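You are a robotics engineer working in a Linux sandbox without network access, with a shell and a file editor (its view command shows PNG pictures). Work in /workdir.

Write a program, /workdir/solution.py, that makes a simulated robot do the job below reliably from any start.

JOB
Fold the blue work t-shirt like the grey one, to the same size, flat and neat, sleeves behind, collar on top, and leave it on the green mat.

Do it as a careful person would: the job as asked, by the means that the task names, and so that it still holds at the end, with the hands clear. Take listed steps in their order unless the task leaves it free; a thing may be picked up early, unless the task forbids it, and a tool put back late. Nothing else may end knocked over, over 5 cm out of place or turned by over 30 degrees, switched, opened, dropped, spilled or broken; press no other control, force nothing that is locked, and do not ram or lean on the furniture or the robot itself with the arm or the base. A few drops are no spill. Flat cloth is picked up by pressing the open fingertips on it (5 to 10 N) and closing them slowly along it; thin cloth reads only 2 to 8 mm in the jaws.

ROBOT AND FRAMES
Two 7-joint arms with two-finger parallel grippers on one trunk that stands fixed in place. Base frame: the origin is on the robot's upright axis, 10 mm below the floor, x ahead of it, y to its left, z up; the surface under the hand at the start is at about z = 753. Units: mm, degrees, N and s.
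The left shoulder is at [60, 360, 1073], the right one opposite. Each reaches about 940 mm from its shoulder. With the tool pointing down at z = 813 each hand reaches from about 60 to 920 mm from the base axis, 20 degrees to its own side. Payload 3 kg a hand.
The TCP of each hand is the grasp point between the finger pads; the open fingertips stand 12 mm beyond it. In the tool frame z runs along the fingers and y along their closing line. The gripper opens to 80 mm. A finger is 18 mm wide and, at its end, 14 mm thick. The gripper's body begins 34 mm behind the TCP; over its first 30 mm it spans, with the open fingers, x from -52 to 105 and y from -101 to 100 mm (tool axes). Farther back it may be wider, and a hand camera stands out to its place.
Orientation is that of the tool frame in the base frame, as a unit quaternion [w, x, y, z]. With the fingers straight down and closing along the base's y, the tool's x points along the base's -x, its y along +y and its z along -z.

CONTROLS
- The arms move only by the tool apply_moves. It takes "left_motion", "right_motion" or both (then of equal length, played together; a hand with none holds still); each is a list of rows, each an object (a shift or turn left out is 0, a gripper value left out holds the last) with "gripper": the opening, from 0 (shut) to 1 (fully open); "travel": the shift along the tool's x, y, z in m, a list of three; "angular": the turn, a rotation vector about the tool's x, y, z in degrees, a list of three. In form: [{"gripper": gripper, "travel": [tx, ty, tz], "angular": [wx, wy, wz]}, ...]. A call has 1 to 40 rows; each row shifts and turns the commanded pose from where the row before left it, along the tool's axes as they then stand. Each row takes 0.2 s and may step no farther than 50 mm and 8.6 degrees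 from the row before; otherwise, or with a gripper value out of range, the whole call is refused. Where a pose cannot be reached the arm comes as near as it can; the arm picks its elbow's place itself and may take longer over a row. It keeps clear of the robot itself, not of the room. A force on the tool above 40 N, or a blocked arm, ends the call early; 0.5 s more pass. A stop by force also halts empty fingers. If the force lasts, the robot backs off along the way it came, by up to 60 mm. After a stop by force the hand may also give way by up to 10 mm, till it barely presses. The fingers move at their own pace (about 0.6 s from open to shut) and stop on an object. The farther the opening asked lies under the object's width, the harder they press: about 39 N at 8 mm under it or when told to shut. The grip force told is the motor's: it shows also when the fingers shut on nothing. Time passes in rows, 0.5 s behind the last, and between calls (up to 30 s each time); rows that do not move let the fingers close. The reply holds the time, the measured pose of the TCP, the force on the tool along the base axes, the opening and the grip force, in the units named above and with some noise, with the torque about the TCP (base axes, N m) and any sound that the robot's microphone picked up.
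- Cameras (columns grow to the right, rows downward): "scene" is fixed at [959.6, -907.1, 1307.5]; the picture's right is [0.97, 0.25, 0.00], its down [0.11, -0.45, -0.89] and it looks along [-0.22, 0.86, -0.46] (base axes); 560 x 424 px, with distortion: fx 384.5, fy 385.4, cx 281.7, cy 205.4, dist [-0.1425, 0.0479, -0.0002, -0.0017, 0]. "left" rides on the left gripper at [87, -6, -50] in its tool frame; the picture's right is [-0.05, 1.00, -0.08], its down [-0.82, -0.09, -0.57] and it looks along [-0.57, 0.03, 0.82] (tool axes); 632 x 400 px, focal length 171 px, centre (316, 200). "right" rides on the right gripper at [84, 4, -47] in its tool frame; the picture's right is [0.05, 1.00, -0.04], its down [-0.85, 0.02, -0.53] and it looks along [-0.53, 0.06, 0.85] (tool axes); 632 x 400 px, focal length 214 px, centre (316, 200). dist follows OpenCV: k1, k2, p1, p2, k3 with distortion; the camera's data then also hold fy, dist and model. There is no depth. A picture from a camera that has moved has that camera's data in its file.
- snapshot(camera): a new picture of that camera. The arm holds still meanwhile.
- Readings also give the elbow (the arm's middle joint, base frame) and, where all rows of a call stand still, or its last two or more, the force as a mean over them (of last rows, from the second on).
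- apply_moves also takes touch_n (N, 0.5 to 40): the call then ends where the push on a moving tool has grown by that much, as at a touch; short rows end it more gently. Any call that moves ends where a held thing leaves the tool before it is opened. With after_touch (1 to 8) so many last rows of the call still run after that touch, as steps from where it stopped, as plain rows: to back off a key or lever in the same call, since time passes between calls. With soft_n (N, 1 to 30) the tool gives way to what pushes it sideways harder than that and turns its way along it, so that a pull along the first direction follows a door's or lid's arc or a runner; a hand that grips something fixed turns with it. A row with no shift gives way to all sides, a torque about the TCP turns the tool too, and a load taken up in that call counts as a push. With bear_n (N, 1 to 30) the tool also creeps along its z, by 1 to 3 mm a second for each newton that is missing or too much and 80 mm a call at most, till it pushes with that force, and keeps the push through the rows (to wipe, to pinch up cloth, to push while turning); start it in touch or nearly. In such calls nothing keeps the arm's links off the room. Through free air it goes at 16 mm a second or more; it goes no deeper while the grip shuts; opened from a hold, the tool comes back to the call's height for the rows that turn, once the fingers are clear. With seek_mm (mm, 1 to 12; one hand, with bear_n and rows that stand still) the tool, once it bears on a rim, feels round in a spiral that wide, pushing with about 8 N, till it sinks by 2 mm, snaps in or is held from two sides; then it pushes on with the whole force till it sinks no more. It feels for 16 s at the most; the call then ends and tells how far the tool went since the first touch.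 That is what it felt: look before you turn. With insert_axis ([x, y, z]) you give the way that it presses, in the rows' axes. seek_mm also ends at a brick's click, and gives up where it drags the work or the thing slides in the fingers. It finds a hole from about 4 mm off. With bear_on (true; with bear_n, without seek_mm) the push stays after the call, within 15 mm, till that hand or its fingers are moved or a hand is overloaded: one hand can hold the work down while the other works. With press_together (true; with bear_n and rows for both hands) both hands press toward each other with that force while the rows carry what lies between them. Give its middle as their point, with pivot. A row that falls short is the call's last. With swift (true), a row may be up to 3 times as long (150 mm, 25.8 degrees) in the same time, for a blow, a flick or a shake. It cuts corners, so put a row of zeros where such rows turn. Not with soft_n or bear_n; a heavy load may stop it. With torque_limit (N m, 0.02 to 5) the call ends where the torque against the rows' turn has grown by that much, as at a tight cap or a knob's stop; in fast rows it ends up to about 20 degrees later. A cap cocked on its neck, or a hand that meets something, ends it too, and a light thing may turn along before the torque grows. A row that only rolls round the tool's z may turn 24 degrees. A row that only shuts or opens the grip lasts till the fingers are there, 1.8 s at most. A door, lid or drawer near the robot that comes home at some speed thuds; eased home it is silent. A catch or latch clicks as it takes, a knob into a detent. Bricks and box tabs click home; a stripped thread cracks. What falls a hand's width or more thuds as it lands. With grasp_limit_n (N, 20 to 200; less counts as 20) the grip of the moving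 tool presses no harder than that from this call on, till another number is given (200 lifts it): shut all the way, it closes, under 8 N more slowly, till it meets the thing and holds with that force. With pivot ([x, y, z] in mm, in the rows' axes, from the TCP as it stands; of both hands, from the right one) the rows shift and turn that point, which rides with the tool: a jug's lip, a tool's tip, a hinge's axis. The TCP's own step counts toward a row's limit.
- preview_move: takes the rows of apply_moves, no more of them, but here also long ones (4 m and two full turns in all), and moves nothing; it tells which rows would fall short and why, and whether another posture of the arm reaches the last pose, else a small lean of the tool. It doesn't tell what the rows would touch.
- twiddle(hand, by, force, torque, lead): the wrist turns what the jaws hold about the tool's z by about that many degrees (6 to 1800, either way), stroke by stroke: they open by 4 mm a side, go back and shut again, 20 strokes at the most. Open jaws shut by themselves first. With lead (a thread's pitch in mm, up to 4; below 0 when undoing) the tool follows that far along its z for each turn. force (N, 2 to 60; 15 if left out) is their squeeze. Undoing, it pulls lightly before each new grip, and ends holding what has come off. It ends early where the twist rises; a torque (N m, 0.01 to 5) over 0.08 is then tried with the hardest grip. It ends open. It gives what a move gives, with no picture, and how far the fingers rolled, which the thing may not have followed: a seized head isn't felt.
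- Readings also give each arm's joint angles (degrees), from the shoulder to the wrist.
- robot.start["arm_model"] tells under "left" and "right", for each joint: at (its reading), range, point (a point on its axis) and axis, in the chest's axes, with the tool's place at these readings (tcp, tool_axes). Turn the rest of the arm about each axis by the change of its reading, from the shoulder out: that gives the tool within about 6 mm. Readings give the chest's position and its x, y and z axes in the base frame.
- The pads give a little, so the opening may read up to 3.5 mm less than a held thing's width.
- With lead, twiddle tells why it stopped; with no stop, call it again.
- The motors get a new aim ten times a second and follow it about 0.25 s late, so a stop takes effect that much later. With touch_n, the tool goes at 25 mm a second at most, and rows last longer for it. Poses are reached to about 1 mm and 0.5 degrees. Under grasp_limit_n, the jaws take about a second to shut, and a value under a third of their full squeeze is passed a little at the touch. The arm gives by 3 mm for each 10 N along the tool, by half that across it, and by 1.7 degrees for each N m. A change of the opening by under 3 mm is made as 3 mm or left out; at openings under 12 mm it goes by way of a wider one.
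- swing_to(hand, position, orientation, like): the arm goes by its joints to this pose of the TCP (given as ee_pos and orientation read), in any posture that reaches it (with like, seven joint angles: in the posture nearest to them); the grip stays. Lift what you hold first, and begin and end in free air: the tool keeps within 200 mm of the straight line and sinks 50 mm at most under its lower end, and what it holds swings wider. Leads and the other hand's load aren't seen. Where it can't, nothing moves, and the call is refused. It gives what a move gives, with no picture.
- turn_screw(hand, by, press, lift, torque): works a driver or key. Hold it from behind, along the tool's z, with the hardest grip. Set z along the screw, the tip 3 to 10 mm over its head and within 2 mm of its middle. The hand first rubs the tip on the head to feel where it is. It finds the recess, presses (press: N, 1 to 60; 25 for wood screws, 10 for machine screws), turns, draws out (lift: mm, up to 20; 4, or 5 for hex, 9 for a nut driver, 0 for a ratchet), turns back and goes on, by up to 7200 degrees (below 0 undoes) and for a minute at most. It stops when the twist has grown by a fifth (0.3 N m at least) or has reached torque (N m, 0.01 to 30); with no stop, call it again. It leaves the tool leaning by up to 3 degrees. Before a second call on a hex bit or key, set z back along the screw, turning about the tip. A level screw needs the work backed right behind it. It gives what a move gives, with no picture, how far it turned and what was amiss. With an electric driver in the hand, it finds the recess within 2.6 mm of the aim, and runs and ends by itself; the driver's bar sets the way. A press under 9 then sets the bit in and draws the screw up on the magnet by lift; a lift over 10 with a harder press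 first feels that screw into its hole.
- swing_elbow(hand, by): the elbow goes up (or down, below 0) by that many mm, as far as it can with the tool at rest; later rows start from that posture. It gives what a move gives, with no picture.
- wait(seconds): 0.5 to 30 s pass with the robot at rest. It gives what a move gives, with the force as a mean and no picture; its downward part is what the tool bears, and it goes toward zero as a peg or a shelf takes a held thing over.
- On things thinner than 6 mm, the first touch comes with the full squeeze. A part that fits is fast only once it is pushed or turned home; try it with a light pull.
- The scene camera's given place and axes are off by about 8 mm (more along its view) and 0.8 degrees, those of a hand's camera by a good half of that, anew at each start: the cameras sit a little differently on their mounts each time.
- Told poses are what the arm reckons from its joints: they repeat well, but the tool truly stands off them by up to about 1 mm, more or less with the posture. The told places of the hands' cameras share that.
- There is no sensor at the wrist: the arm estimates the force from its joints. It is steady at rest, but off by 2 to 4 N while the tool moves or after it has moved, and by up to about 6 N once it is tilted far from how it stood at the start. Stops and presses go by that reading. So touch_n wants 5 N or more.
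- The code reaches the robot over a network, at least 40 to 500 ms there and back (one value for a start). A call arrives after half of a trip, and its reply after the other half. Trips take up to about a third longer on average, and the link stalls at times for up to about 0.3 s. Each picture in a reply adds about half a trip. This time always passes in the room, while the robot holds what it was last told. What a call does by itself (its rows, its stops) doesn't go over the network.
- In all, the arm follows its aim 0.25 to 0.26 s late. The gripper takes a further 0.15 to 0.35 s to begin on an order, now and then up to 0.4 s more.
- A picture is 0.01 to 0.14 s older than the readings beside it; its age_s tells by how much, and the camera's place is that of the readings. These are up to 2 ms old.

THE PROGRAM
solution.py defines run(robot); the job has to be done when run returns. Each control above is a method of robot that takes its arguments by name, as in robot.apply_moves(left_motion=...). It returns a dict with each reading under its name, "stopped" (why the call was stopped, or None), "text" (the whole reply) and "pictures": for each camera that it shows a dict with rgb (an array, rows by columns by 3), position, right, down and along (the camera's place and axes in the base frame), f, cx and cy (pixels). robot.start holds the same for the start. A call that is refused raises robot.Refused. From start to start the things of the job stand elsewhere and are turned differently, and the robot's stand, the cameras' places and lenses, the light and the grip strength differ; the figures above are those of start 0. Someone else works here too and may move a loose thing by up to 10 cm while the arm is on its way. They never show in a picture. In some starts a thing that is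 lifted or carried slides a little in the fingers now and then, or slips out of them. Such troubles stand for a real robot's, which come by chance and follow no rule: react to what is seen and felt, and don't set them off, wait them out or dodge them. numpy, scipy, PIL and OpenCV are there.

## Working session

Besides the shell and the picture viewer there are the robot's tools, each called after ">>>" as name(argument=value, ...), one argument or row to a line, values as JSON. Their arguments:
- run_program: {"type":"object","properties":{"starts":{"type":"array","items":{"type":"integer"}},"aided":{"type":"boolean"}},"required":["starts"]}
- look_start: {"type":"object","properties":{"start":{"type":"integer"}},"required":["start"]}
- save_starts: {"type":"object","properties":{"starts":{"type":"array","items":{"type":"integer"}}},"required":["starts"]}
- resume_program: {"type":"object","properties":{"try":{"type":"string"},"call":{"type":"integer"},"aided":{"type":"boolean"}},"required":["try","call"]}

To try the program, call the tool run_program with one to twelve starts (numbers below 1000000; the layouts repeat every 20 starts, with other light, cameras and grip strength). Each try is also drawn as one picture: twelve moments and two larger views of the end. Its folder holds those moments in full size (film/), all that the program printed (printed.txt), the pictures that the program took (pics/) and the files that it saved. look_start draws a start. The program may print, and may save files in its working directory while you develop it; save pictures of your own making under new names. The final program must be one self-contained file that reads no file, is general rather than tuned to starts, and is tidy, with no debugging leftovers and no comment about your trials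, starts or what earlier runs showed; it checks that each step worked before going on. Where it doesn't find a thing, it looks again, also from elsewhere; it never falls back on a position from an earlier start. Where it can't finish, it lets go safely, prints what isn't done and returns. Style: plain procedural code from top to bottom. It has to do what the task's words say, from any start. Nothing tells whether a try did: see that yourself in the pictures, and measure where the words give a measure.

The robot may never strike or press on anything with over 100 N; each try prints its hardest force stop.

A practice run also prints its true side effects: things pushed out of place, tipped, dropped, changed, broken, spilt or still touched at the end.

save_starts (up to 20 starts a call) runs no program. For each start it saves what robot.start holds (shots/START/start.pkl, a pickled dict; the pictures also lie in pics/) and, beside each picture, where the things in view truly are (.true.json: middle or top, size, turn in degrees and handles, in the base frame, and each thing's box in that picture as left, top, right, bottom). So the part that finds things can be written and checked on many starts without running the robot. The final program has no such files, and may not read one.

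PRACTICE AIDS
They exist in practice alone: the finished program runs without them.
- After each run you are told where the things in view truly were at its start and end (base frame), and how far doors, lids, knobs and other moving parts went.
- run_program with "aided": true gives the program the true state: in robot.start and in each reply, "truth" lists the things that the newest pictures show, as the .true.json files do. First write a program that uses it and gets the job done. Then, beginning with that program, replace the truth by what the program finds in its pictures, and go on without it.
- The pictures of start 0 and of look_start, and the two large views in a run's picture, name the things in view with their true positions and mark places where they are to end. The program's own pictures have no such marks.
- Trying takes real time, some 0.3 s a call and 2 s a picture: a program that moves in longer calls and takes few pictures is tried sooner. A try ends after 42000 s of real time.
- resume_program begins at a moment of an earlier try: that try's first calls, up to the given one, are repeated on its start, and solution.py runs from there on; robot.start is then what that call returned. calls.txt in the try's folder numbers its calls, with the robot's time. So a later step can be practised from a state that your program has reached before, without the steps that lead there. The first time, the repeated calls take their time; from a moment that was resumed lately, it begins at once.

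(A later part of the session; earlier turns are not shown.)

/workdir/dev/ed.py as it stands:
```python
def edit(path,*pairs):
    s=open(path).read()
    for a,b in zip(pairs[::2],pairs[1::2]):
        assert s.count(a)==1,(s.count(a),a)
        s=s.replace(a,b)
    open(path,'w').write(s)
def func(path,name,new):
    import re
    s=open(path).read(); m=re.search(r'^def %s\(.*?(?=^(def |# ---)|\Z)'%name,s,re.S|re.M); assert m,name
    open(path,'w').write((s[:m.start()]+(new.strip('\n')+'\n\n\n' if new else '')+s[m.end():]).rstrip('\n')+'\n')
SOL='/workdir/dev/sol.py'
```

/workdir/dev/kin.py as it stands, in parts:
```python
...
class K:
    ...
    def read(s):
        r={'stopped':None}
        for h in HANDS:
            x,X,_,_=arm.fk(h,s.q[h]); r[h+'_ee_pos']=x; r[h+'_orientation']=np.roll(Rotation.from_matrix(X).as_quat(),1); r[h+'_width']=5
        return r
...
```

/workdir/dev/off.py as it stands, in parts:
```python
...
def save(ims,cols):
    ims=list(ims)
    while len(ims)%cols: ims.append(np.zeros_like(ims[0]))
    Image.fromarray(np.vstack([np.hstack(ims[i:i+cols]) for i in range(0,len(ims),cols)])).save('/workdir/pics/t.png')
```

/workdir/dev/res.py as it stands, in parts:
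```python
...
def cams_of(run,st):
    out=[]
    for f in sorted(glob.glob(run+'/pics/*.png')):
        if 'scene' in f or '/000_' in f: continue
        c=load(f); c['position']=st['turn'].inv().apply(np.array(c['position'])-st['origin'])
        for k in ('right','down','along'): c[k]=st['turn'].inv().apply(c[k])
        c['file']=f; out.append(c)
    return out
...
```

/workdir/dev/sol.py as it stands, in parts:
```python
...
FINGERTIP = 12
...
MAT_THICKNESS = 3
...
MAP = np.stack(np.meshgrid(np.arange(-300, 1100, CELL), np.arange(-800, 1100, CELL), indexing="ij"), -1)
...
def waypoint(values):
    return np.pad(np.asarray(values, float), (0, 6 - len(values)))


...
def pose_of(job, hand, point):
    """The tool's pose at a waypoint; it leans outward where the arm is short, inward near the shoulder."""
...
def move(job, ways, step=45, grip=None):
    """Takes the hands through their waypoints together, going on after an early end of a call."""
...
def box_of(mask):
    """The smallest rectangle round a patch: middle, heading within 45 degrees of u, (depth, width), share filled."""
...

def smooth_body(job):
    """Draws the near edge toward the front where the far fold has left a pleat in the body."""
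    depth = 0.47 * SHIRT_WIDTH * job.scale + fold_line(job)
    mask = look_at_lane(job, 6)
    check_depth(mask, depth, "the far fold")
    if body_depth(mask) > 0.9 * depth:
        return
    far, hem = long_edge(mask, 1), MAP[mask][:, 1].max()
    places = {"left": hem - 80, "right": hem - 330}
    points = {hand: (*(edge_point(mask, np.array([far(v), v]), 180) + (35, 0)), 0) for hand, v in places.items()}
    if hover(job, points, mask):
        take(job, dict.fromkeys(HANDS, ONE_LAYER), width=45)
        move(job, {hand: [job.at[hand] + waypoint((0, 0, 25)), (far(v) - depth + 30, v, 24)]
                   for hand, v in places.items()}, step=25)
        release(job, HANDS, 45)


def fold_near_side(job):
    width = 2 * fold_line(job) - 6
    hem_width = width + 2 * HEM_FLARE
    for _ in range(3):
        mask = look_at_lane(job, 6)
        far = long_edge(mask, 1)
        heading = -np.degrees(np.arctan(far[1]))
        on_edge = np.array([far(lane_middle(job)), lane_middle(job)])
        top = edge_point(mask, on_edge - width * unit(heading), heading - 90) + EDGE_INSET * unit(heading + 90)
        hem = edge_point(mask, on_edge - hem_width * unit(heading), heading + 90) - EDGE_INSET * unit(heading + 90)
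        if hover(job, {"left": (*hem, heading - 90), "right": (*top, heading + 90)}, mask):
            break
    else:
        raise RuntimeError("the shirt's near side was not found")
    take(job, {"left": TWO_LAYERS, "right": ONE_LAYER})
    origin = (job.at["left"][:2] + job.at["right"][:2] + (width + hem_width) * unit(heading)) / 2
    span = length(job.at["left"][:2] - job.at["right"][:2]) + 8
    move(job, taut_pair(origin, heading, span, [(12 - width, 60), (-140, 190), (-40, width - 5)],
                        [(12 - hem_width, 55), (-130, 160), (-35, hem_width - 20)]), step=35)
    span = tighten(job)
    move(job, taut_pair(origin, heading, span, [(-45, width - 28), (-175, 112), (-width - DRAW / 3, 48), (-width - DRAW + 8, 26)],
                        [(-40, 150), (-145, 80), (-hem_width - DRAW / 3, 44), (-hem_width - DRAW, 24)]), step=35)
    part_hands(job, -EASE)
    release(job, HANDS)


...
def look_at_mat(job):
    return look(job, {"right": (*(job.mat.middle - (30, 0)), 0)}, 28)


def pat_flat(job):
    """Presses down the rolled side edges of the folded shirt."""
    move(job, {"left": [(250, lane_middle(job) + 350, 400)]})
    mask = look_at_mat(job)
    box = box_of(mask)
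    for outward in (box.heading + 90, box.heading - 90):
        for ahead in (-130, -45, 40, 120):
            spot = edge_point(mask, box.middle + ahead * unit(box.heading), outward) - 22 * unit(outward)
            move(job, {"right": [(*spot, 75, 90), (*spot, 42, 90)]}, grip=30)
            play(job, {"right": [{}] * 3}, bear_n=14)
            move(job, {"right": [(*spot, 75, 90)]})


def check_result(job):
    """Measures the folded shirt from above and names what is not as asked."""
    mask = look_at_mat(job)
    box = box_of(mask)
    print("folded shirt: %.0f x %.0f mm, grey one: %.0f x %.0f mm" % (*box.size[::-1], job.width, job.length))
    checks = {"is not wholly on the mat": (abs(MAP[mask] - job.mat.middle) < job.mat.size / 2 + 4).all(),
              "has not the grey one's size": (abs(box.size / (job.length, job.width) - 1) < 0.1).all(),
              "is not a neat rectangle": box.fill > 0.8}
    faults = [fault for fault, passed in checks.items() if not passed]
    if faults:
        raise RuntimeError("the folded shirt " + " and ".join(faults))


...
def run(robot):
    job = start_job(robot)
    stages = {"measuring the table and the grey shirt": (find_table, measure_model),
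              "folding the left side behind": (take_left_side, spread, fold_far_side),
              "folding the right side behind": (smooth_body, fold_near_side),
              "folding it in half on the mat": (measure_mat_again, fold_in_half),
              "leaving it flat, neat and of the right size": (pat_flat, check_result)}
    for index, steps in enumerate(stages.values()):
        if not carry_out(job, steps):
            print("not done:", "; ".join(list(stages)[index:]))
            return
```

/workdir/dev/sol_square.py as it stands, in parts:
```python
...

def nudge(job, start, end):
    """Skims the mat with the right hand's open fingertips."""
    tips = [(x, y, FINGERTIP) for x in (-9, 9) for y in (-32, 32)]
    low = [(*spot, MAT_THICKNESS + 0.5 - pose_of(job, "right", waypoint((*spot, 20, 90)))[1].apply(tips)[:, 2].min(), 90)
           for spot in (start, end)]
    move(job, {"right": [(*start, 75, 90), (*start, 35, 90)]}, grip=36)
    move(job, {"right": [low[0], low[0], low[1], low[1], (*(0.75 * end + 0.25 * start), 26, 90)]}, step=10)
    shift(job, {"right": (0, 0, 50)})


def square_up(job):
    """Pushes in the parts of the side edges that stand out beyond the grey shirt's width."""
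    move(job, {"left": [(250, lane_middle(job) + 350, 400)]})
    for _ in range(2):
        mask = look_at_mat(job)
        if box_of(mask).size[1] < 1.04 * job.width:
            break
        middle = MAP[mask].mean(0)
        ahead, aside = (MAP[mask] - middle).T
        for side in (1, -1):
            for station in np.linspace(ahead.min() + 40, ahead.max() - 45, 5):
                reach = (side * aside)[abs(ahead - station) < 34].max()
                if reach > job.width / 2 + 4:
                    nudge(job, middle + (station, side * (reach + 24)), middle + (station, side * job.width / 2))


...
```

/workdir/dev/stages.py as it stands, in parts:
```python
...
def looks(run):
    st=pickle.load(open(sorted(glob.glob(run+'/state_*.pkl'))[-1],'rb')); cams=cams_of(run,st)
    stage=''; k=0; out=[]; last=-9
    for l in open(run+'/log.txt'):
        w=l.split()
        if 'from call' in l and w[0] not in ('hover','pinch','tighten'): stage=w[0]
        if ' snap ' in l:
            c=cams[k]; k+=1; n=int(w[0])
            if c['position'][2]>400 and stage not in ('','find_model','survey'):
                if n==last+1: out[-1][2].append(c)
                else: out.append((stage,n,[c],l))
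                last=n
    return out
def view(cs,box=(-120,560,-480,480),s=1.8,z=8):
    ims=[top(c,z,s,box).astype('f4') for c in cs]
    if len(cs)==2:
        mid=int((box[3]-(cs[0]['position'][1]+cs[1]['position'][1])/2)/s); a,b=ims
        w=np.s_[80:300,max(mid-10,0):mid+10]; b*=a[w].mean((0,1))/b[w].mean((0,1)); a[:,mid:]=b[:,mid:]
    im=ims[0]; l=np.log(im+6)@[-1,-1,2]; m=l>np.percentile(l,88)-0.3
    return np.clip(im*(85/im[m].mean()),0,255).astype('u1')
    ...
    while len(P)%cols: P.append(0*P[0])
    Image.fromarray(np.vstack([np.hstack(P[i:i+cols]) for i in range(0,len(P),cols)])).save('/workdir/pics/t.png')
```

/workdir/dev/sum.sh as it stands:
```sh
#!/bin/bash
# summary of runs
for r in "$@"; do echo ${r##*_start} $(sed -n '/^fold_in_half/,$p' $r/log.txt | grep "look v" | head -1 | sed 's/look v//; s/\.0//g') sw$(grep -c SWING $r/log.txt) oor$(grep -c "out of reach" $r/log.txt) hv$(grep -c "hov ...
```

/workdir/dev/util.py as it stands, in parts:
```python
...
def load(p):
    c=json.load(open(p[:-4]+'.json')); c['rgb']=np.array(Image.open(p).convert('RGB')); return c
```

```bash
cd /workdir; dev/sum.sh runs/046* runs/047*; python3 - <<'EOF'
import sys; sys.path.insert(0,'dev')
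from stages import *
P=[]
for run in ['runs/046_start155','runs/047_start80']:
    st=pickle.load(open(sorted(glob.glob(run+'/state_*.pkl'))[-1],'rb')); cams=cams_of(run,st)
    lines=open(run+'/log.txt').read().split('\n'); n=sum(' snap ' in l for l in lines); cams=cams[-n:]; k=0; G={}; stage=''
    for l in lines:
        w=l.split()
        if 'from call' in l and w[0] not in ('hover','pinch','tighten'): stage=w[0]
        if ' snap ' in l:
            c=cams[k]; k+=1
            if c['position'][2]>450: G.setdefault(stage,[]).append(c); last=l
        if 'look v' in l and stage!='pat_flat': print(stage,last[last.index('corners'):last.index('outer')],l)
    v=G['pat_flat'][0]['position'][1]//2.2*2.2
    P.append(np.hstack([view(G[s][-2:],(-60,520,-440,480),2.2) for s in ('smooth_body','fold_near_side','fold_in_half')]+[view(G['pat_flat'][:1],(-60,520,v-231,v+231),2.2)[:,:208]]))
Image.fromarray(np.vstack(P)).save('pics/t.png')
EOF
```

```text
155 -312 382 184+246 186+250 190+258 202+266 212+262 sw0 oor0 hv0 | 2.9/45 3.4/45, 4.7/30 5.7/38, 4.7/37, 6.8/31
80 -410 286 162+280 150+266 128+258 114+262 80+264 sw1 oor0 hv0 | 3.5/34 3.7/27, 3.7/28 3.0/24, 7.2/24 6.4/19
smooth_body corners [[484, 356, 11], [177, 335, 1], [15, -101, 12], [277, -119, 10]] neck [331, -262, 4]   look v -312.0 390.0 164+280 0+446 182+276 150+326 216+264
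fold_near_side corners [[484, 356, 11], [177, 335, 1], [15, -101, 12], [277, -119, 10]] neck [331, -262, 4]   look v -312.0 390.0 166+280 0+446 182+276 152+326 216+266
fold_in_half corners [[476, 343, 12], [252, 338, 3], [358, -146, 14], [270, -117, 10]] neck [313, -272, 4]   look v -312.0 382.0 184+246 186+250 190+258 202+266 212+262
smooth_body corners [[351, 239, 7], [174, 236, 11], [9, -223, 8], [243, -268, 4]] neck [342, -369, 4]   look v -420.0 286.0 166+296 4+436 152+272 160+270 160+274
fold_near_side corners [[321, 228, 8], [97, 224, 4], [14, -219, 5], [243, -267, 3]] neck [317, -355, 4]   look v -398.0 278.0 160+278 20+396 78+312 86+312 138+252
fold_in_half corners [[272, 230, 8], [77, 253, 10], [324, -241, 13], [242, -268, 3]] neck [318, -363, 4]   look v -410.0 286.0 162+280 150+266 128+258 114+262 80+264
```

View /workdir/pics/t.png

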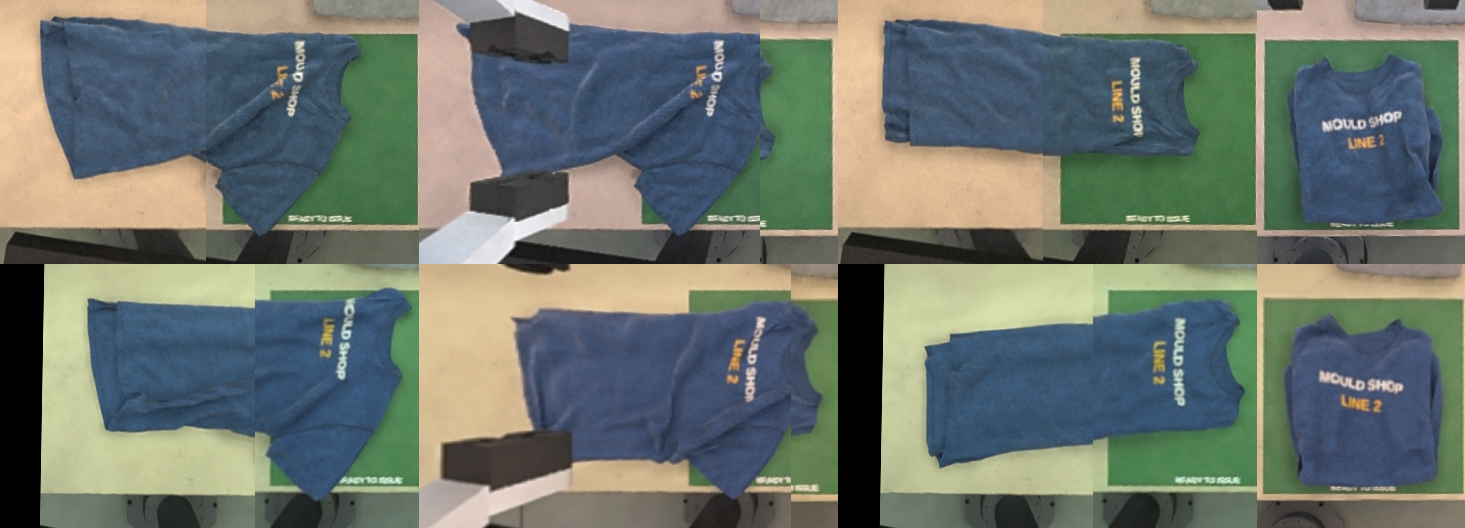

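```bash
cd /workdir/dev; cp sol.py sol_smooth.py; cp sol_042.py sol.py; cat > /tmp/e.py <<'EOF'
from ed import *
edit(SOL,'''def check_result(job):''','''def nudge(job, start, end):
    """Skims the mat with the right hand's open fingertips."""
    tips = [(x, y, FINGERTIP) for x in (-9, 9) for y in (-32, 32)]
    low = [(*spot, MAT_THICKNESS - pose_of(job, "right", waypoint((*spot, 20, 90)))[1].apply(tips)[:, 2].min(), 90)
           for spot in (start, end)]
    move(job, {"right": [(*start, 75, 90), (*start, 35, 90)]}, grip=36)
    move(job, {"right": [low[0], low[0], low[1], low[1], (*end, 75, 90)]}, step=12)


def square_up(job):
    """If the shirt is too wide, pushes in the parts of its side edges that stand out, farther at each round."""
    for beyond in (10, 25, 40):
        mask = look_at_mat(job)
        if box_of(mask).size[1] < 1.07 * job.width:
            break
        middle = MAP[mask].mean(0)
        ahead, aside = (MAP[mask] - middle).T
        for side in (1, -1):
            for station in np.linspace(ahead.min() + 40, ahead.max() - 45, 5):
                reach = (side * aside)[abs(ahead - station) < 34].max()
                if reach > job.width / 2 + 6:
                    nudge(job, *(middle + (station, side * v) for v in (reach + 24, job.width / 2 - beyond)))


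def check_result(job):''','(pat_flat, check_result)','(pat_flat, square_up, check_result)')
s=open('mk.py').read()
s=s.replace("smooth_body'","square_up'")
open('mk.py','w').write(s)
EOF
PYTHONPATH=. python3 /tmp/e.py; echo "carry_out(job,(pat_flat,square_up,check_result))" > body_rest.txt; grep pat_flat ../runs/037_start80/log.txt; python3 mk.py ../runs/042_start157/state_121.pkl < body_rest.txt
```

```text
pat_flat from call 104
```

>>> resume_program(
  try="042_start157",
  call=121,
  aided=true,
)

```text
start 157: the program ran to its end; ended at 355 s after 67 calls; force stops 0; side effects: none; picture: runs/048_start157/film.png
truly, at the start (base frame, mm): green mat top [587.0, -120.0, 734.0], turned -76.0 degrees; blue work t-shirt middle [524.0, 547.0, 735.0], its own corners (two of the hem, then the upper outer ends) [[289.0, 791.0, 733.0], [673.0, 487.0, 739.0], [765.0, 230.0, 732.0], [523.0, 912.0, 732.0]], the middle of its top edge [768.0, 615.0, 733.0], 75% lying open
truly, at the end (base frame, mm): green mat top [587.0, -120.0, 734.0], turned -76.0 degrees; blue work t-shirt middle [569.0, -122.0, 748.0], its own corners (two of the hem, then the upper outer ends) [[699.0, -4.0, 744.0], [753.0, -170.0, 745.0], [651.0, -89.0, 747.0], [662.0, -74.0, 740.0]], the middle of its top edge [733.0, -78.0, 736.0], 27% lying open
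folded shirt: 280 x 353 mm, grey one: 285 x 351 mm
top 62
```

```bash
cd /workdir/dev; python3 mk.py ../runs/042_start155/state_146.pkl < body_rest.txt
```

```text
(no output)
```

>>> resume_program(
  try="042_start155",
  call=146,
  aided=true,
)

```text
start 155: the program ran to its end; ended at 462 s after 98 calls; force stops 3, the hardest at 63 N; side effects: none; picture: runs/049_start155/film.png
truly, at the start (base frame, mm): green mat top [519.0, -140.0, 736.0], turned -82.0 degrees; blue work t-shirt middle [497.0, 552.0, 736.0], its own corners (two of the hem, then the upper outer ends) [[312.0, 836.0, 735.0], [632.0, 465.0, 741.0], [674.0, 195.0, 734.0], [566.0, 911.0, 734.0]], the middle of its top edge [749.0, 573.0, 734.0], 75% lying open
truly, at the end (base frame, mm): green mat top [519.0, -140.0, 736.0], turned -82.0 degrees; blue work t-shirt middle [485.0, -167.0, 752.0], its own corners (two of the hem, then the upper outer ends) [[568.0, -17.0, 737.0], [629.0, -279.0, 743.0], [579.0, -194.0, 741.0], [555.0, -118.0, 741.0]], the middle of its top edge [647.0, -127.0, 741.0], 27% lying open
folded shirt: 306 x 338 mm, grey one: 280 x 350 mm
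top 73
```

```bash
cd /workdir && wc dev/sol_042.py dev/sol.py && cat dev/sol_042.py
```

```text
  847  4997 39666 dev/sol_042.py
  871  5160 40832 dev/sol.py
 1718 10157 80498 total
"""Fold the blue t-shirt like the grey one and leave it on the green mat.

The shirt stays face up. For each fold both hands pinch the ends of the fold
line and lift it until the part to be hidden hangs free; laid down again in a
sweep, that part ends underneath.

All planning is in the table frame, in mm and degrees: u from the table's front
edge inward, v to the left, z up from the table top. A hand's waypoint is
(u, v, z, yaw, pitch, roll); values left out are 0.
"""
from types import SimpleNamespace

import cv2
import numpy as np
from scipy import ndimage
from scipy.optimize import least_squares
from scipy.spatial.transform import Rotation

HANDS = ("left", "right")
SHOULDERS = {"left": (60, 360, 1073), "right": (60, -360, 1073)}
FINGERS_DOWN = Rotation.from_matrix(np.diag([-1.0, 1.0, -1.0]))
WRIST_BACK, WRIST_SIDE, WRIST_REACH = 207, 88, 695
UPRIGHT_REACH, FULL_REACH = 765, 945
EASY_POSTURE = (10, 0, 95, 0, 85)
FINGERTIP = 12
ROUGH_TABLE_Z = 745
MAT_THICKNESS = 3

PINCH_OPENING, PINCH_FORCE = 60, 7
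ONE_LAYER, TWO_LAYERS, ALL_LAYERS = 2.2, 3.8, 6.2
HOVER = 100

CELL = 2.0
MAP_CORNER = np.array([-300.0, -800.0])
MAP = np.stack(np.meshgrid(np.arange(-300, 1100, CELL), np.arange(-800, 1100, CELL), indexing="ij"), -1)

# Half the upper outline of a t-shirt, from the neck to the armpit: (down, outward).
HALF_OUTLINE = np.array([(3, 0), (-2, 45), (-19, 77), (-2, 93), (39, 208), (151, 375), (283, 293), (263, 245)], float)
SHIRT_LENGTH, SHIRT_WIDTH = 660, 490
FOLD_ROLL = 29    # a side fold settles this far outside the line that was pinched
HEM_FLARE = 9     # the hem is pinched this much farther out than the shoulder
EDGE_INSET = 24   # a pinch lies this far from the cloth's edge
EASE = 20         # the hands come this much nearer before they let go, or the cloth snaps back
TENSION = 6       # N along a fold line that hangs between the hands
DRAW = 30         # the near fold is drawn this far past its place, which pulls the layers flat
HUNG_SPLAY = (11, 17)  # extra pitch of the left and right hand that tucks in the edges of the hanging strip


def unit(heading):
    return np.array([np.cos(np.radians(heading)), np.sin(np.radians(heading))])


def heading_of(vector):
    return np.degrees(np.arctan2(vector[1], vector[0]))


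def length(vector):
    return np.linalg.norm(vector, axis=-1)


def turned(points, angle):
    return np.asarray(points) @ np.array([unit(angle), unit(angle + 90)])


def wrapped(angle):
    return (angle + 180) % 360 - 180


# ---------------------------------------------------------------- moving

def to_table(job, point):
    return job.turn.inv().apply(np.asarray(point, float) - job.origin)


def shoulder(job, hand):
    return to_table(job, SHOULDERS[hand])


def measured_pose(job, hand):
    orientation = Rotation.from_quat(np.roll(job.reading[hand + "_orientation"], -1))
    return to_table(job, job.reading[hand + "_ee_pos"]), job.turn.inv() * orientation


def force(job, hand):
    return job.turn.inv().apply(job.reading[hand + "_wrist_force"])


def opening(job, hand):
    return job.reading[hand + "_width"]


def squeeze(job, hand):
    return job.reading[hand + "_finger_force"]


def thickness(job, hand):
    """How thick the cloth in the jaws would be without their squeeze."""
    return opening(job, hand) + 0.025 * squeeze(job, hand)


def waypoint(values):
    return np.pad(np.asarray(values, float), (0, 6 - len(values)))


def arm_stretch(away, fingers):
    """The distance from shoulder to wrist, for a TCP that far away and each of these finger directions."""
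    wrist = away - WRIST_BACK * fingers
    along = (wrist * fingers).sum(1)
    return np.hypot(along, np.sqrt(length(wrist) ** 2 - along ** 2) - WRIST_SIDE)


def pose_of(job, hand, point):
    """The tool's pose at a waypoint; it leans outward where the arm is short, inward near the shoulder."""
    position, (yaw, pitch, roll) = point[:3], point[3:]
    upright = Rotation.from_euler("ZXY", [yaw, roll, -pitch], degrees=True) * FINGERS_DOWN
    away = position - shoulder(job, hand)
    axis = np.append(unit(heading_of(away) - 90), 0)
    inward = np.interp(length(away[:2]), [220, 320], [25, 0]) * np.interp(position[2], [100, 300], [1, 0])
    leans = Rotation.from_rotvec(np.outer(np.arange(-inward, 75, 0.5), axis), degrees=True)
    stretch = arm_stretch(away, leans.apply(upright.apply([0, 0, 1])))
    return position, leans[int(np.argmin(np.maximum(stretch, WRIST_REACH)))] * upright


def pinch_pitch(job, hand, point, yaw, wanted=0, most=22):
    """The pitch nearest to the wanted one with which the hand gets both fingertips on the table there, or None."""
    pitches = np.array(sorted(range(-most, most + 1), key=lambda pitch: abs(pitch - wanted)))
    fingers = np.column_stack([np.outer(unit(pitches)[1], unit(yaw)), -unit(pitches)[0]])
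    fits = arm_stretch(np.append(point, FINGERTIP) - shoulder(job, hand), fingers) < WRIST_REACH - 10
    return pitches[fits][0] if fits.any() else None


def row_between(start, end):
    back = start[1].inv()
    return {"travel": (back.apply(end[0] - start[0]) / 1000).tolist(),
            "angular": (back * end[1]).as_rotvec(degrees=True).tolist()}


def rows_needed(start, end, step):
    return max(length(end[0] - start[0]) / step, np.degrees((start[1].inv() * end[1]).magnitude()) / 8)


def fine_path(job, ways, step):
    """Cuts the hands' waypoints into steps of about one row each."""
    path, last = [], {hand: job.at[hand] for hand in ways}
    for points in zip(*ways.values()):
        goal = dict(zip(ways, map(waypoint, points)))
        count = max(max(rows_needed(pose_of(job, hand, last[hand]), pose_of(job, hand, goal[hand]), step),
                        abs(goal[hand][3] - last[hand][3]) / 8) for hand in ways)
        for part in np.linspace(0, 1, int(count) + 2)[1:]:
            path.append({hand: last[hand] + (goal[hand] - last[hand]) * part for hand in ways})
        last = goal
    return path


def rows_along(job, path):
    """Rows from the measured poses along the path, and for each row the step it belongs to."""
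    last = {hand: measured_pose(job, hand) for hand in path[0]}
    rows, steps = {hand: [] for hand in last}, []
    for index, points in enumerate(path):
        goal = {hand: pose_of(job, hand, points[hand]) for hand in last}
        count = int(max(rows_needed(last[hand], goal[hand], 46) for hand in last) / 1.06) + 1
        for hand, (position, rotation) in last.items():
            swing = (rotation.inv() * goal[hand][1]).as_rotvec()
            poses = [(position + (goal[hand][0] - position) * part, rotation * Rotation.from_rotvec(swing * part))
                     for part in np.linspace(0, 1, count + 1)]
            rows[hand] += [row_between(a, b) for a, b in zip(poses, poses[1:])]
        steps += [index] * count
        last = goal
    return rows, steps


def play(job, rows, **options):
    job.reading = job.robot.apply_moves(**{hand + "_motion": rows[hand] for hand in rows}, **options)


def move(job, ways, step=45, grip=None):
    """Takes the hands through their waypoints together, going on after an early end of a call."""
    path, setbacks = fine_path(job, ways, step), 0
    while path:
        rows, steps = rows_along(job, path)
        if grip is not None:
            for hand in ways:
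                rows[hand][0]["gripper"] = grip / 80
        play(job, {hand: rows[hand][:40] for hand in ways})
        here = {hand: measured_pose(job, hand) for hand in ways}
        misses = [max(rows_needed(here[hand], pose_of(job, hand, points[hand]), 12) for hand in ways)
                  for points in path[:steps[:40][-1] + 1]]
        arrived = misses[-1] < 1 + setbacks / 2
        done = len(misses) - 1 if arrived else int(np.argmin(misses))
        job.at.update(path[done])
        path = path[done + 1:] if arrived else path[done + 1:] or path[-1:]
        check_grips(job)
        setbacks += not arrived
        if setbacks > 5:
            raise RuntimeError("an arm cannot follow its path")


def shift(job, offsets, **options):
    move(job, {hand: [job.at[hand] + waypoint(offset)] for hand, offset in offsets.items()}, **options)


def unwind(job, hand):
    """Swings a raised, empty arm back into an easy posture if its shoulder has wound round."""
    joints, position = job.reading[hand + "_joint angles"], list(job.reading[hand + "_ee_pos"])
    outward = float(heading_of(np.subtract(position, SHOULDERS[hand])))
    if abs(joints[0] - outward) > 60:
        try:
            job.reading = job.robot.swing_to(hand=hand, position=position, like=[outward, *EASY_POSTURE, joints[6]],
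                                             orientation=list(job.reading[hand + "_orientation"]))
        except job.robot.Refused:
            print("the %s arm stays in its posture" % hand)


def check_grips(job):
    for hand in job.holding:
        if opening(job, hand) < 1.0:
            raise RuntimeError("the cloth slipped from the %s hand" % hand)


def pinch(job, hands, height, width, push):
    """Presses the hovering hands on the cloth and shuts them along it."""
    move(job, {hand: [(*job.at[hand][:2], surface(job, job.at[hand][:2]) + z, *job.at[hand][3:])
                      for z in (height + 10, height)] for hand in hands}, grip=width)
    for _ in range(3):
        play(job, {hand: [{"gripper": width / 80}] * 3 for hand in hands}, bear_n=push)
        if all(force(job, hand)[2] > push - 3 for hand in hands):
            break
    stages = [*np.linspace(width, 18, 4)[1:], 0]
    for _ in range(4):
        play(job, {hand: [{"gripper": stage / 80} for stage in stages] for hand in hands}, bear_n=push, grasp_limit_n=100)
        widest = max(opening(job, hand) for hand in hands)
        if not job.reading["stopped"] and widest < 14:
            break
        stages = [stage for stage in stages if stage < widest - 4] or [0]
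    play(job, {hand: [{"travel": [0, 0, -0.002]}] * 3 + [{}] * 2 for hand in hands})


def take(job, least, height=18, width=PINCH_OPENING, push=PINCH_FORCE, inward=5):
    """Pinches until each hand holds its `least` mm of cloth: each new try wider, harder and farther from the edge."""
    hands = list(least)
    for attempt in range(4):
        if attempt:
            play(job, {hand: [{"gripper": width / 80}] for hand in hands})
            shift(job, {hand: (*inward * unit(job.at[hand][3]), 10) for hand in hands})
        pinch(job, hands, height, min(width + 8 * attempt, 80), push + 1.5 * attempt)
        hands = [hand for hand in hands if thickness(job, hand) < least[hand] or squeeze(job, hand) < 5.5]
        if not hands:
            break
    job.holding |= set(least)
    check_grips(job)


def release(job, hands, width=36, brush=()):
    """Opens the hands and lifts them, after a stroke that lays the pinched cloth flat."""
    job.holding -= set(hands)
    play(job, {hand: [{"gripper": width / 80}] for hand in hands})
    move(job, {hand: [job.at[hand] + waypoint(brush) + waypoint((0, 0, z)) for z in (0, 70)] for hand in hands}, step=25)


def tension(job):
    line = job.at["left"][:3] - job.at["right"][:3]
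    return (force(job, "right") - force(job, "left")) @ line / length(line) / 2


def part_hands(job, distance):
    along = unit(heading_of(job.at["left"] - job.at["right"]))
    shift(job, {"left": along * distance / 2, "right": -along * distance / 2})


def tighten(job):
    """Parts the hands until the slack cloth between them is taut; returns their distance."""
    wanted = min(tension(job) + TENSION, *(squeeze(job, hand) for hand in HANDS))
    for most in (40, 24, 16, 10):
        if tension(job) < wanted - 0.8:
            part_hands(job, min(most, (wanted - tension(job)) * max(most / 6, 4)))
    return length(job.at["left"][:3] - job.at["right"][:3])


# ---------------------------------------------------------------- seeing

def top_view(job, hand, height):
    """A new picture of a hand's camera, mapped on the level plane at that height: log colours, and what it covers."""
    camera = job.robot.snapshot(camera=hand)["pictures"][hand]
    eye = to_table(job, camera["position"])
    rays = (np.dstack([MAP, np.full(MAP.shape[:2], height)]) - eye).astype("f4")
    axes = job.turn.inv().apply([camera["right"], camera["down"], camera["along"]])
    x, y, depth = np.moveaxis(rays @ axes.T.astype("f4"), -1, 0)
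    scale = camera["f"] / np.maximum(depth, 1)
    columns, lines = (camera["cx"] + x * scale).astype("f4"), (camera["cy"] + y * scale).astype("f4")
    picture = np.log(cv2.GaussianBlur(np.asarray(camera["rgb"], "f4"), (0, 0), 0.6) + 6)
    colours = cv2.remap(picture, columns, lines, cv2.INTER_LINEAR)
    seen = (depth > 1) & (columns > 1) & (lines > 1) & (columns < picture.shape[1] - 2) & (lines < picture.shape[0] - 2)
    position, rotation = measured_pose(job, hand)
    past_fingers = np.cross(rotation.apply([0, 1, 0]), position + rotation.apply([13, 0, 15]) - eye)
    return colours, seen & (rays @ past_fingers > 0)


def blueness(colours):
    return colours @ np.float32([-1, -1, 2])


def largest_patch(mask, grain=3):
    labels, count = ndimage.label(cv2.morphologyEx(mask.astype("u1"), cv2.MORPH_OPEN, np.ones((grain, grain))))
    if not count:
        return np.zeros_like(mask)
    return ndimage.binary_fill_holes(labels == 1 + np.argmax(np.bincount(labels.ravel())[1:]))


def area(mask):
    return mask.sum() * CELL ** 2


def outline_of(mask):
    contours, _ = cv2.findContours(mask.astype("u1"), cv2.RETR_EXTERNAL, cv2.CHAIN_APPROX_NONE)
    return max(contours, key=len)[:, 0, ::-1] * CELL + MAP_CORNER


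def box_of(mask):
    """The smallest rectangle round a patch: middle, heading within 45 degrees of u, (depth, width), share filled."""
    middle, size, heading = cv2.minAreaRect(outline_of(mask).astype("f4"))
    quarters = round(heading / 90)
    size = np.array(size[::-1] if quarters % 2 else size) + CELL
    return SimpleNamespace(middle=np.array(middle), heading=heading - 90 * quarters, size=size,
                           fill=area(mask) / size.prod())


def surface(job, point):
    return MAT_THICKNESS * all(abs(turned(point - job.mat.middle, -job.mat.heading)) < job.mat.size / 2 + 30)


def find_mat(job, size=None):
    """The green mat's rectangle and the view it was found in; once its size is known it may be partly covered."""
    for place in ((520, -250), (560, -380), (480, -130)):
        above = to_table(job, (*place, 1300))
        move(job, {"right": [(*above, 0, -15)]}, grip=80)
        colours, seen = top_view(job, "right", MAT_THICKNESS)
        seen &= length(MAP - above[:2]) < 560
        green = colours @ np.float32([-1.4, 2, -0.6])
        patch = largest_patch(seen & (green > np.percentile(green[seen], 93) - 0.28))
        if area(patch) > 60000:
            box = box_of(patch)
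            if box.fill > 0.92 if size is None else abs(box.size - size).max() < 15:
< truncated lines 347-536 >
...+ turned((ahead, -aside), heading)), z, heading + 90))
        ways["left"].append((*(origin + turned((hem_ahead, aside), heading)), hem_z, heading + hem_yaw))
    return ways


def close_pair(points, half_span):
    """Waypoints for hands that face each other; a point is (u, v, z, heading from right to left, pitches, left roll)."""
    ways = {"left": [], "right": []}
    for u, v, z, heading, pitches, roll in points:
        ways["left"].append((*((u, v) + half_span * unit(heading)), z, heading - 180, pitches[0], roll))
        ways["right"].append((*((u, v) - half_span * unit(heading)), z, heading, pitches[1]))
    return ways


def splay_for(job, far_pinch, heading):
    """The pitches of the left and right hand that keep the wrists apart when they pinch close together."""
    splay = np.clip(21 - 0.7 * (heading + job.turn.as_rotvec(degrees=True)[2]), 19, 28)
    splay += np.interp(length(far_pinch - shoulder(job, "left")[:2]), [680, 760], [0, 6])
    left = pinch_pitch(job, "left", far_pinch, heading - 180, 0.4 * splay)
    if left is None:
        raise RuntimeError("the shirt lies out of reach")
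    return left, splay - left


def halving_path(job, middle, heading, half_span, splay, drop):
    """From the pinch on the strip up, round and down on the mat, with the collar trailing at the back."""
    u, v = middle
    front, side = job.mat.middle + (33 - drop / 2, -2)
    too_far = length((front + drop, side + half_span, drop + 35) - shoulder(job, "left")) - FULL_REACH
    side += np.interp(too_far, [0, 27], [0, 40])
    front -= np.interp(too_far, [35, 62], [0, 22])
    back = front + drop - 5
    hung, laid = np.add(splay, HUNG_SPLAY), np.add(splay, 3)
    lift = [(u, v, 32, heading, splay, 0), (u, v - 30, 140, heading, hung, 15), (u, v - 90, 260, heading + 8, hung, 35),
            (u, v - 130, drop - 15, heading + 22, hung, 42), (u, (v + side - 130) / 2, drop + 35, 50, hung, 30),
            (back, side, drop + 35, 90, hung, 20)]
    lay = [(back, side, drop, 90, hung, 20), (front + 175, side, 195, 90, hung, 0), (front, side, 36, 90, laid, 0)]
    return close_pair(lift, half_span), close_pair(lay, half_span)


# ---------------------------------------------------------------- the steps

def measure_model(job):
    job.width, job.length = sorted(find_model(job).size)


def fold_line(job):
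    """How far from the shirt's middle the shoulders are pinched."""
    return job.width / 2 - FOLD_ROLL


def shoulder_pinch(job, shirt):
    left = fold_line(job) / shirt.scale
    return on_shirt(shirt, np.interp(left, *HALF_OUTLINE[3:6].T[::-1]) + EDGE_INSET, left)


def plan_drag(job, mask, shirt):
    """The hand and its pinch on the right sleeve, where to pull, and how far the shirt will turn as it trails."""
    inner = MAP[CELL * ndimage.distance_transform_edt(mask) > 36]
    grasp = inner[np.argmin(length(inner - on_shirt(shirt, 205, -288)))]
    for hand in ("right", "left"):
        away = grasp - shoulder(job, hand)[:2]
        yaw = shirt.heading - 30 if length(away) < UPRIGHT_REACH - 5 else heading_of(away)
        pitch = pinch_pitch(job, hand, grasp, yaw)
        if pitch is not None:
            break
    else:
        raise RuntimeError("the shirt lies out of reach")
    cloth = MAP[mask][::40]
    lead = heading_of(grasp - cloth.mean(0))
    goals = np.mgrid[40:400:20, job.mat.middle[1] - 260:grasp[1]:20].reshape(2, -1).T
    plans = []
    for goal in goals[abs(length(goals - shoulder(job, hand)[:2]) - 520) < 220]:
        bend = np.radians(wrapped(lead - heading_of(goal - grasp)))
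        turn = np.degrees(2 * np.arctan(np.tan(bend / 2) * np.exp(-length(goal - grasp) / 400)) - bend)
        top = goal + turned(shoulder_pinch(job, shirt) - grasp, turn)
        distance = length(top - shoulder(job, "right")[:2])
        overhang = np.mean((goal + turned(cloth - grasp, turn))[:, 0] < 0)
        cost = max(distance - 785, 0) + 0.4 * max(distance - 745, 0) + 4000 * overhang ** 2 + 0.15 * length(goal - grasp)
        plans.append((cost + 0.04 * (shirt.heading + turn + 20) ** 2, turn, goal))
    return hand, (*grasp, yaw, pitch), *min(plans, key=lambda plan: plan[0])[1:]


def drag(job, mask, shirt):
    """Slides the shirt toward the middle, where both hands reach it; returns how far."""
    hand, grasp, turn, goal = plan_drag(job, mask, shirt)
    if not hover(job, {hand: grasp}, mask):
        return 0
    take(job, {hand: ONE_LAYER})
    yaw = grasp[2] + turn
    move(job, {hand: [job.at[hand] + waypoint((0, 0, 16)), (*goal, 35, yaw), (*goal, 24, yaw)]}, step=35)
    release(job, [hand], 45)
    return goal - grasp[:2]


def side_pinches(job, mask, shirt):
    """The hem's left corner for the left hand, the left shoulder for the right; None if that is out of reach."""
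    top = shoulder_pinch(job, shirt)
    pitch = pinch_pitch(job, "right", top, shirt.heading + 180)
    if pitch is None:
        return None
    corner, hem, seam = hem_corner(mask, shirt)
    yaw = wrapped(heading_of(seam) + 90) + 30
    return {"left": (*(corner + 20 * hem + 31 * seam), yaw), "right": (*top, shirt.heading + 180, pitch)}


def take_left_side(job):
    """Ends with the left shoulder in the right hand and the hem's left corner in the left hand."""
    middle = np.array([300, 400])
    for _ in range(7):
        mask = look(job, {"left": (300, max(middle[1], 260), 0), "right": (300, -220, 0)})
        shirt = fit_shirt(mask, job.scale)
        middle = MAP[mask].mean(0)
        if shirt.match < 0.5 or area(mask) < 0.48 * SHIRT_LENGTH * SHIRT_WIDTH:
            continue
        job.scale = shirt.scale
        pinches = side_pinches(job, mask, shirt)
        if pinches is None:
            middle += drag(job, mask, shirt)
        elif hover(job, pinches, mask):
            return take(job, {"left": TWO_LAYERS, "right": ONE_LAYER}, width=52)
    raise RuntimeError("the shirt's shoulder and hem could not be taken")


def nominal_span(job):
    return (SHIRT_LENGTH - 14) * job.scale - 2 * EDGE_INSET


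def spread(job):
    """Hangs the shirt from its left side and draws it flat over the table's edge; the right hand keeps its hold."""
    left, right = (job.at[hand] for hand in HANDS)
    collar, hem = lane_middle(job) + np.array([-0.5, 0.5]) * (nominal_span(job) - 20)
    move(job, {"left": [(*left[:2], 80, left[3]), (120, hem, 380, -130), (-20, hem, 600, -205)],
               "right": [(*right[:2], 60, right[3]), (200, collar + 75, 300, 115), (-20, collar, 520, 90)]}, step=35)
    span = tighten(job)
    move(job, taut_pair((0, lane_middle(job)), 0, span, [(-20, 400), (345, 40), (380, 26)],
                        [(-20, 480), (375, 100), (475, 24)], -200), step=35)
    part_hands(job, -EASE)
    release(job, ["left"], 45, brush=(25, 55, -3))


def check_depth(mask, depth, work):
    """Checks that the lower part of a shirt that lies along the table is about this deep."""
    depths = CELL * mask.sum(0)[mask.any(0)][-150:-20]
    if len(depths) < 130 or abs(np.median(depths) / depth - 1) > 0.3:
        raise RuntimeError("%s did not come out right" % work)


def fold_far_side(job):
    for _ in range(3):
        mask = look(job, {"left": (280, lane_middle(job) + 220, -90)})
        check_depth(mask, 0.9 * SHIRT_WIDTH * job.scale, "the spreading")
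        outline = outline_of(mask)
        middle = np.mean([outline[np.argmax(outline @ (way, 1))] for way in (1, -1)], axis=0)
        point = edge_point(mask, middle + (fold_line(job) + HEM_FLARE, 0), 90) - (0, EDGE_INSET)
        if hover(job, {"left": (*point, -92)}, mask):
            break
    else:
        raise RuntimeError("the hem was not found")
    take(job, {"left": TWO_LAYERS})
    origin = (0, lane_middle(job))
    slack = min(job.at["left"][1] - job.at["right"][1] + 8, nominal_span(job))
    move(job, taut_pair(origin, 0, slack, [(360, 60), (100, 300)], [(340, 60), (100, 260)]), step=35)
    span = tighten(job)
    move(job, taut_pair(origin, 0, span, [(115, 255), (260, 120), (370, 45), (435, 26)],
                        [(115, 205), (260, 85), (370, 45), (435 + HEM_FLARE, 24)]), step=35)
    part_hands(job, -EASE)
    release(job, HANDS)


def look_at_lane(job, height):
    return look(job, {"left": (260, lane_middle(job) + 150, -90), "right": (260, lane_middle(job) - 210, 90)}, height)


def fold_near_side(job):
    width = 2 * fold_line(job) - 6
    hem_width = width + 2 * HEM_FLARE
    for _ in range(3):
        mask = look_at_lane(job, 6)
        check_depth(mask, 0.45 * (SHIRT_WIDTH * job.scale + job.width), "the far fold")
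        far = long_edge(mask, 1)
        heading = -np.degrees(np.arctan(far[1]))
        on_edge = np.array([far(lane_middle(job)), lane_middle(job)])
        top = edge_point(mask, on_edge - width * unit(heading), heading - 90) + EDGE_INSET * unit(heading + 90)
        hem = edge_point(mask, on_edge - hem_width * unit(heading), heading + 90) - EDGE_INSET * unit(heading + 90)
        if hover(job, {"left": (*hem, heading - 90), "right": (*top, heading + 90)}, mask):
            break
    else:
        raise RuntimeError("the shirt's near side was not found")
    take(job, {"left": TWO_LAYERS, "right": ONE_LAYER})
    origin = (job.at["left"][:2] + job.at["right"][:2] + (width + hem_width) * unit(heading)) / 2
    span = length(job.at["left"][:2] - job.at["right"][:2]) + 8
    move(job, taut_pair(origin, heading, span, [(12 - width, 60), (-140, 190), (-40, width - 5)],
                        [(12 - hem_width, 55), (-130, 160), (-35, hem_width - 20)]), step=35)
    span = tighten(job)
    move(job, taut_pair(origin, heading, span, [(-45, width - 28), (-175, 112), (-width - DRAW / 3, 48), (-width - DRAW + 8, 26)],
                        [(-40, 150), (-145, 80), (-hem_width - DRAW / 3, 44), (-hem_width - DRAW, 24)]), step=35)
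    part_hands(job, -EASE)
    release(job, HANDS)


def measure_mat_again(job):
    try:
        job.mat = find_mat(job, job.mat.size)[0]
    except RuntimeError:
        print("too little of the mat shows to measure it again")


def fold_in_half(job):
    drop = job.length + 11
    for _ in range(3):
        mask = look_at_lane(job, 10)
        check_depth(mask, 0.9 * job.width, "the near fold")
        far, near = long_edge(mask, 1), long_edge(mask, -1)
        axis = (far + near) / 2
        heading = -np.degrees(np.arctan(axis[1]))
        middle = np.array([axis(0), 0])
        middle += (((outline_of(mask) - middle) @ unit(heading + 90)).min() + drop) * unit(heading + 90)
        half_span = max((far - near)(middle[1]) / 2 - 45, 78)
        splay = splay_for(job, middle + half_span * unit(heading), heading)
        ways = close_pair([(*middle, HOVER, heading, splay, 0)], half_span)
        move(job, {"left": [(middle[0] + 50, middle[1] + 200, 300, -130)], "right": [(middle[0] - 100, middle[1] - 200, 300, 40)]})
        if hover(job, {hand: np.delete(ways[hand][0], 2) for hand in HANDS}, mask, 10):
            break
    else:
        raise RuntimeError("the middle of the shirt was not found")
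    job.at = {hand: waypoint(ways[hand][0]) for hand in HANDS}
    take(job, dict.fromkeys(HANDS, ALL_LAYERS), 21, 76, 9, -4)
    line = job.at["left"][:2] - job.at["right"][:2]
    for ways in halving_path(job, job.at["right"][:2] + line / 2, heading, length(line) / 2 + 9, splay, drop):
        move(job, ways, step=35)
    release(job, HANDS, 40)
    shift(job, {"left": (80, 240, 150, 40), "right": (130, -40, 150, -40)})


def look_at_mat(job):
    return look(job, {"right": (*(job.mat.middle - (30, 0)), 0)}, 28)


def pat_flat(job):
    """Presses down the rolled side edges of the folded shirt."""
    move(job, {"left": [(250, lane_middle(job) + 350, 400)]})
    mask = look_at_mat(job)
    box = box_of(mask)
    for outward in (box.heading + 90, box.heading - 90):
        for ahead in (-130, -45, 40, 120):
            spot = edge_point(mask, box.middle + ahead * unit(box.heading), outward) - 22 * unit(outward)
            move(job, {"right": [(*spot, 75, 90), (*spot, 42, 90)]}, grip=30)
            play(job, {"right": [{}] * 3}, bear_n=14)
            move(job, {"right": [(*spot, 75, 90)]})


def check_result(job):
    """Measures the folded shirt from above and names what is not as asked."""
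    mask = look_at_mat(job)
    box = box_of(mask)
    print("folded shirt: %.0f x %.0f mm, grey one: %.0f x %.0f mm" % (*box.size[::-1], job.width, job.length))
    checks = {"is not wholly on the mat": (abs(MAP[mask] - job.mat.middle) < job.mat.size / 2 + 4).all(),
              "has not the grey one's size": (abs(box.size / (job.length, job.width) - 1) < 0.1).all(),
              "is not a neat rectangle": box.fill > 0.8}
    faults = [fault for fault, passed in checks.items() if not passed]
    if faults:
        raise RuntimeError("the folded shirt " + " and ".join(faults))


def let_go(job):
    """Brings what the hands still hold well over the table, lays it down and lifts them clear."""
    job.holding.clear()
    shut = [hand for hand in HANDS if opening(job, hand) < 20]
    u, _, z = np.min([job.at[hand][:3] for hand in shut or HANDS], axis=0)
    try:
        if shut and z > HOVER:
            offsets = [(400 - u, 0, 0.3 * z) if u < 150 else (), (250 - u, 0, 50 - z)]
            move(job, {hand: [job.at[hand] + waypoint(offset) for offset in offsets] for hand in shut}, step=30)
        if shut:
            release(job, shut, 50)
        shift(job, {hand: (0, 0, max(200 - job.at[hand][2], 0)) for hand in HANDS})
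    except (RuntimeError, job.robot.Refused) as trouble:
        print("trouble in letting go:", trouble)
        play(job, {hand: [{"gripper": 0.6}] for hand in HANDS})


def carry_out(job, steps):
    """Does the steps in turn; after a trouble with the cloth in hand it is laid down and they are begun anew."""
    for _ in range(3):
        try:
            for step in steps:
                step(job)
            return True
        except (RuntimeError, job.robot.Refused) as trouble:
            print("trouble:", trouble)
        was_holding = bool(job.holding)
        let_go(job)
        if not was_holding:
            break
    return False


def start_job(robot):
    job = SimpleNamespace(robot=robot, reading=robot.start, origin=np.array([0.0, 0.0, ROUGH_TABLE_Z]),
                          turn=Rotation.identity(), at={}, holding=set(), blue={}, scale=None)
    note_places(job)
    return job


def run(robot):
    job = start_job(robot)
    stages = {"measuring the table and the grey shirt": (find_table, measure_model),
              "folding the left side behind": (take_left_side, spread, fold_far_side),
              "folding the right side behind": (fold_near_side,),
              "folding it in half on the mat": (measure_mat_again, fold_in_half),
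              "leaving it flat, neat and of the right size": (pat_flat, check_result)}
    for index, steps in enumerate(stages.values()):
        if not carry_out(job, steps):
            print("not done:", "; ".join(list(stages)[index:]))
            return
```

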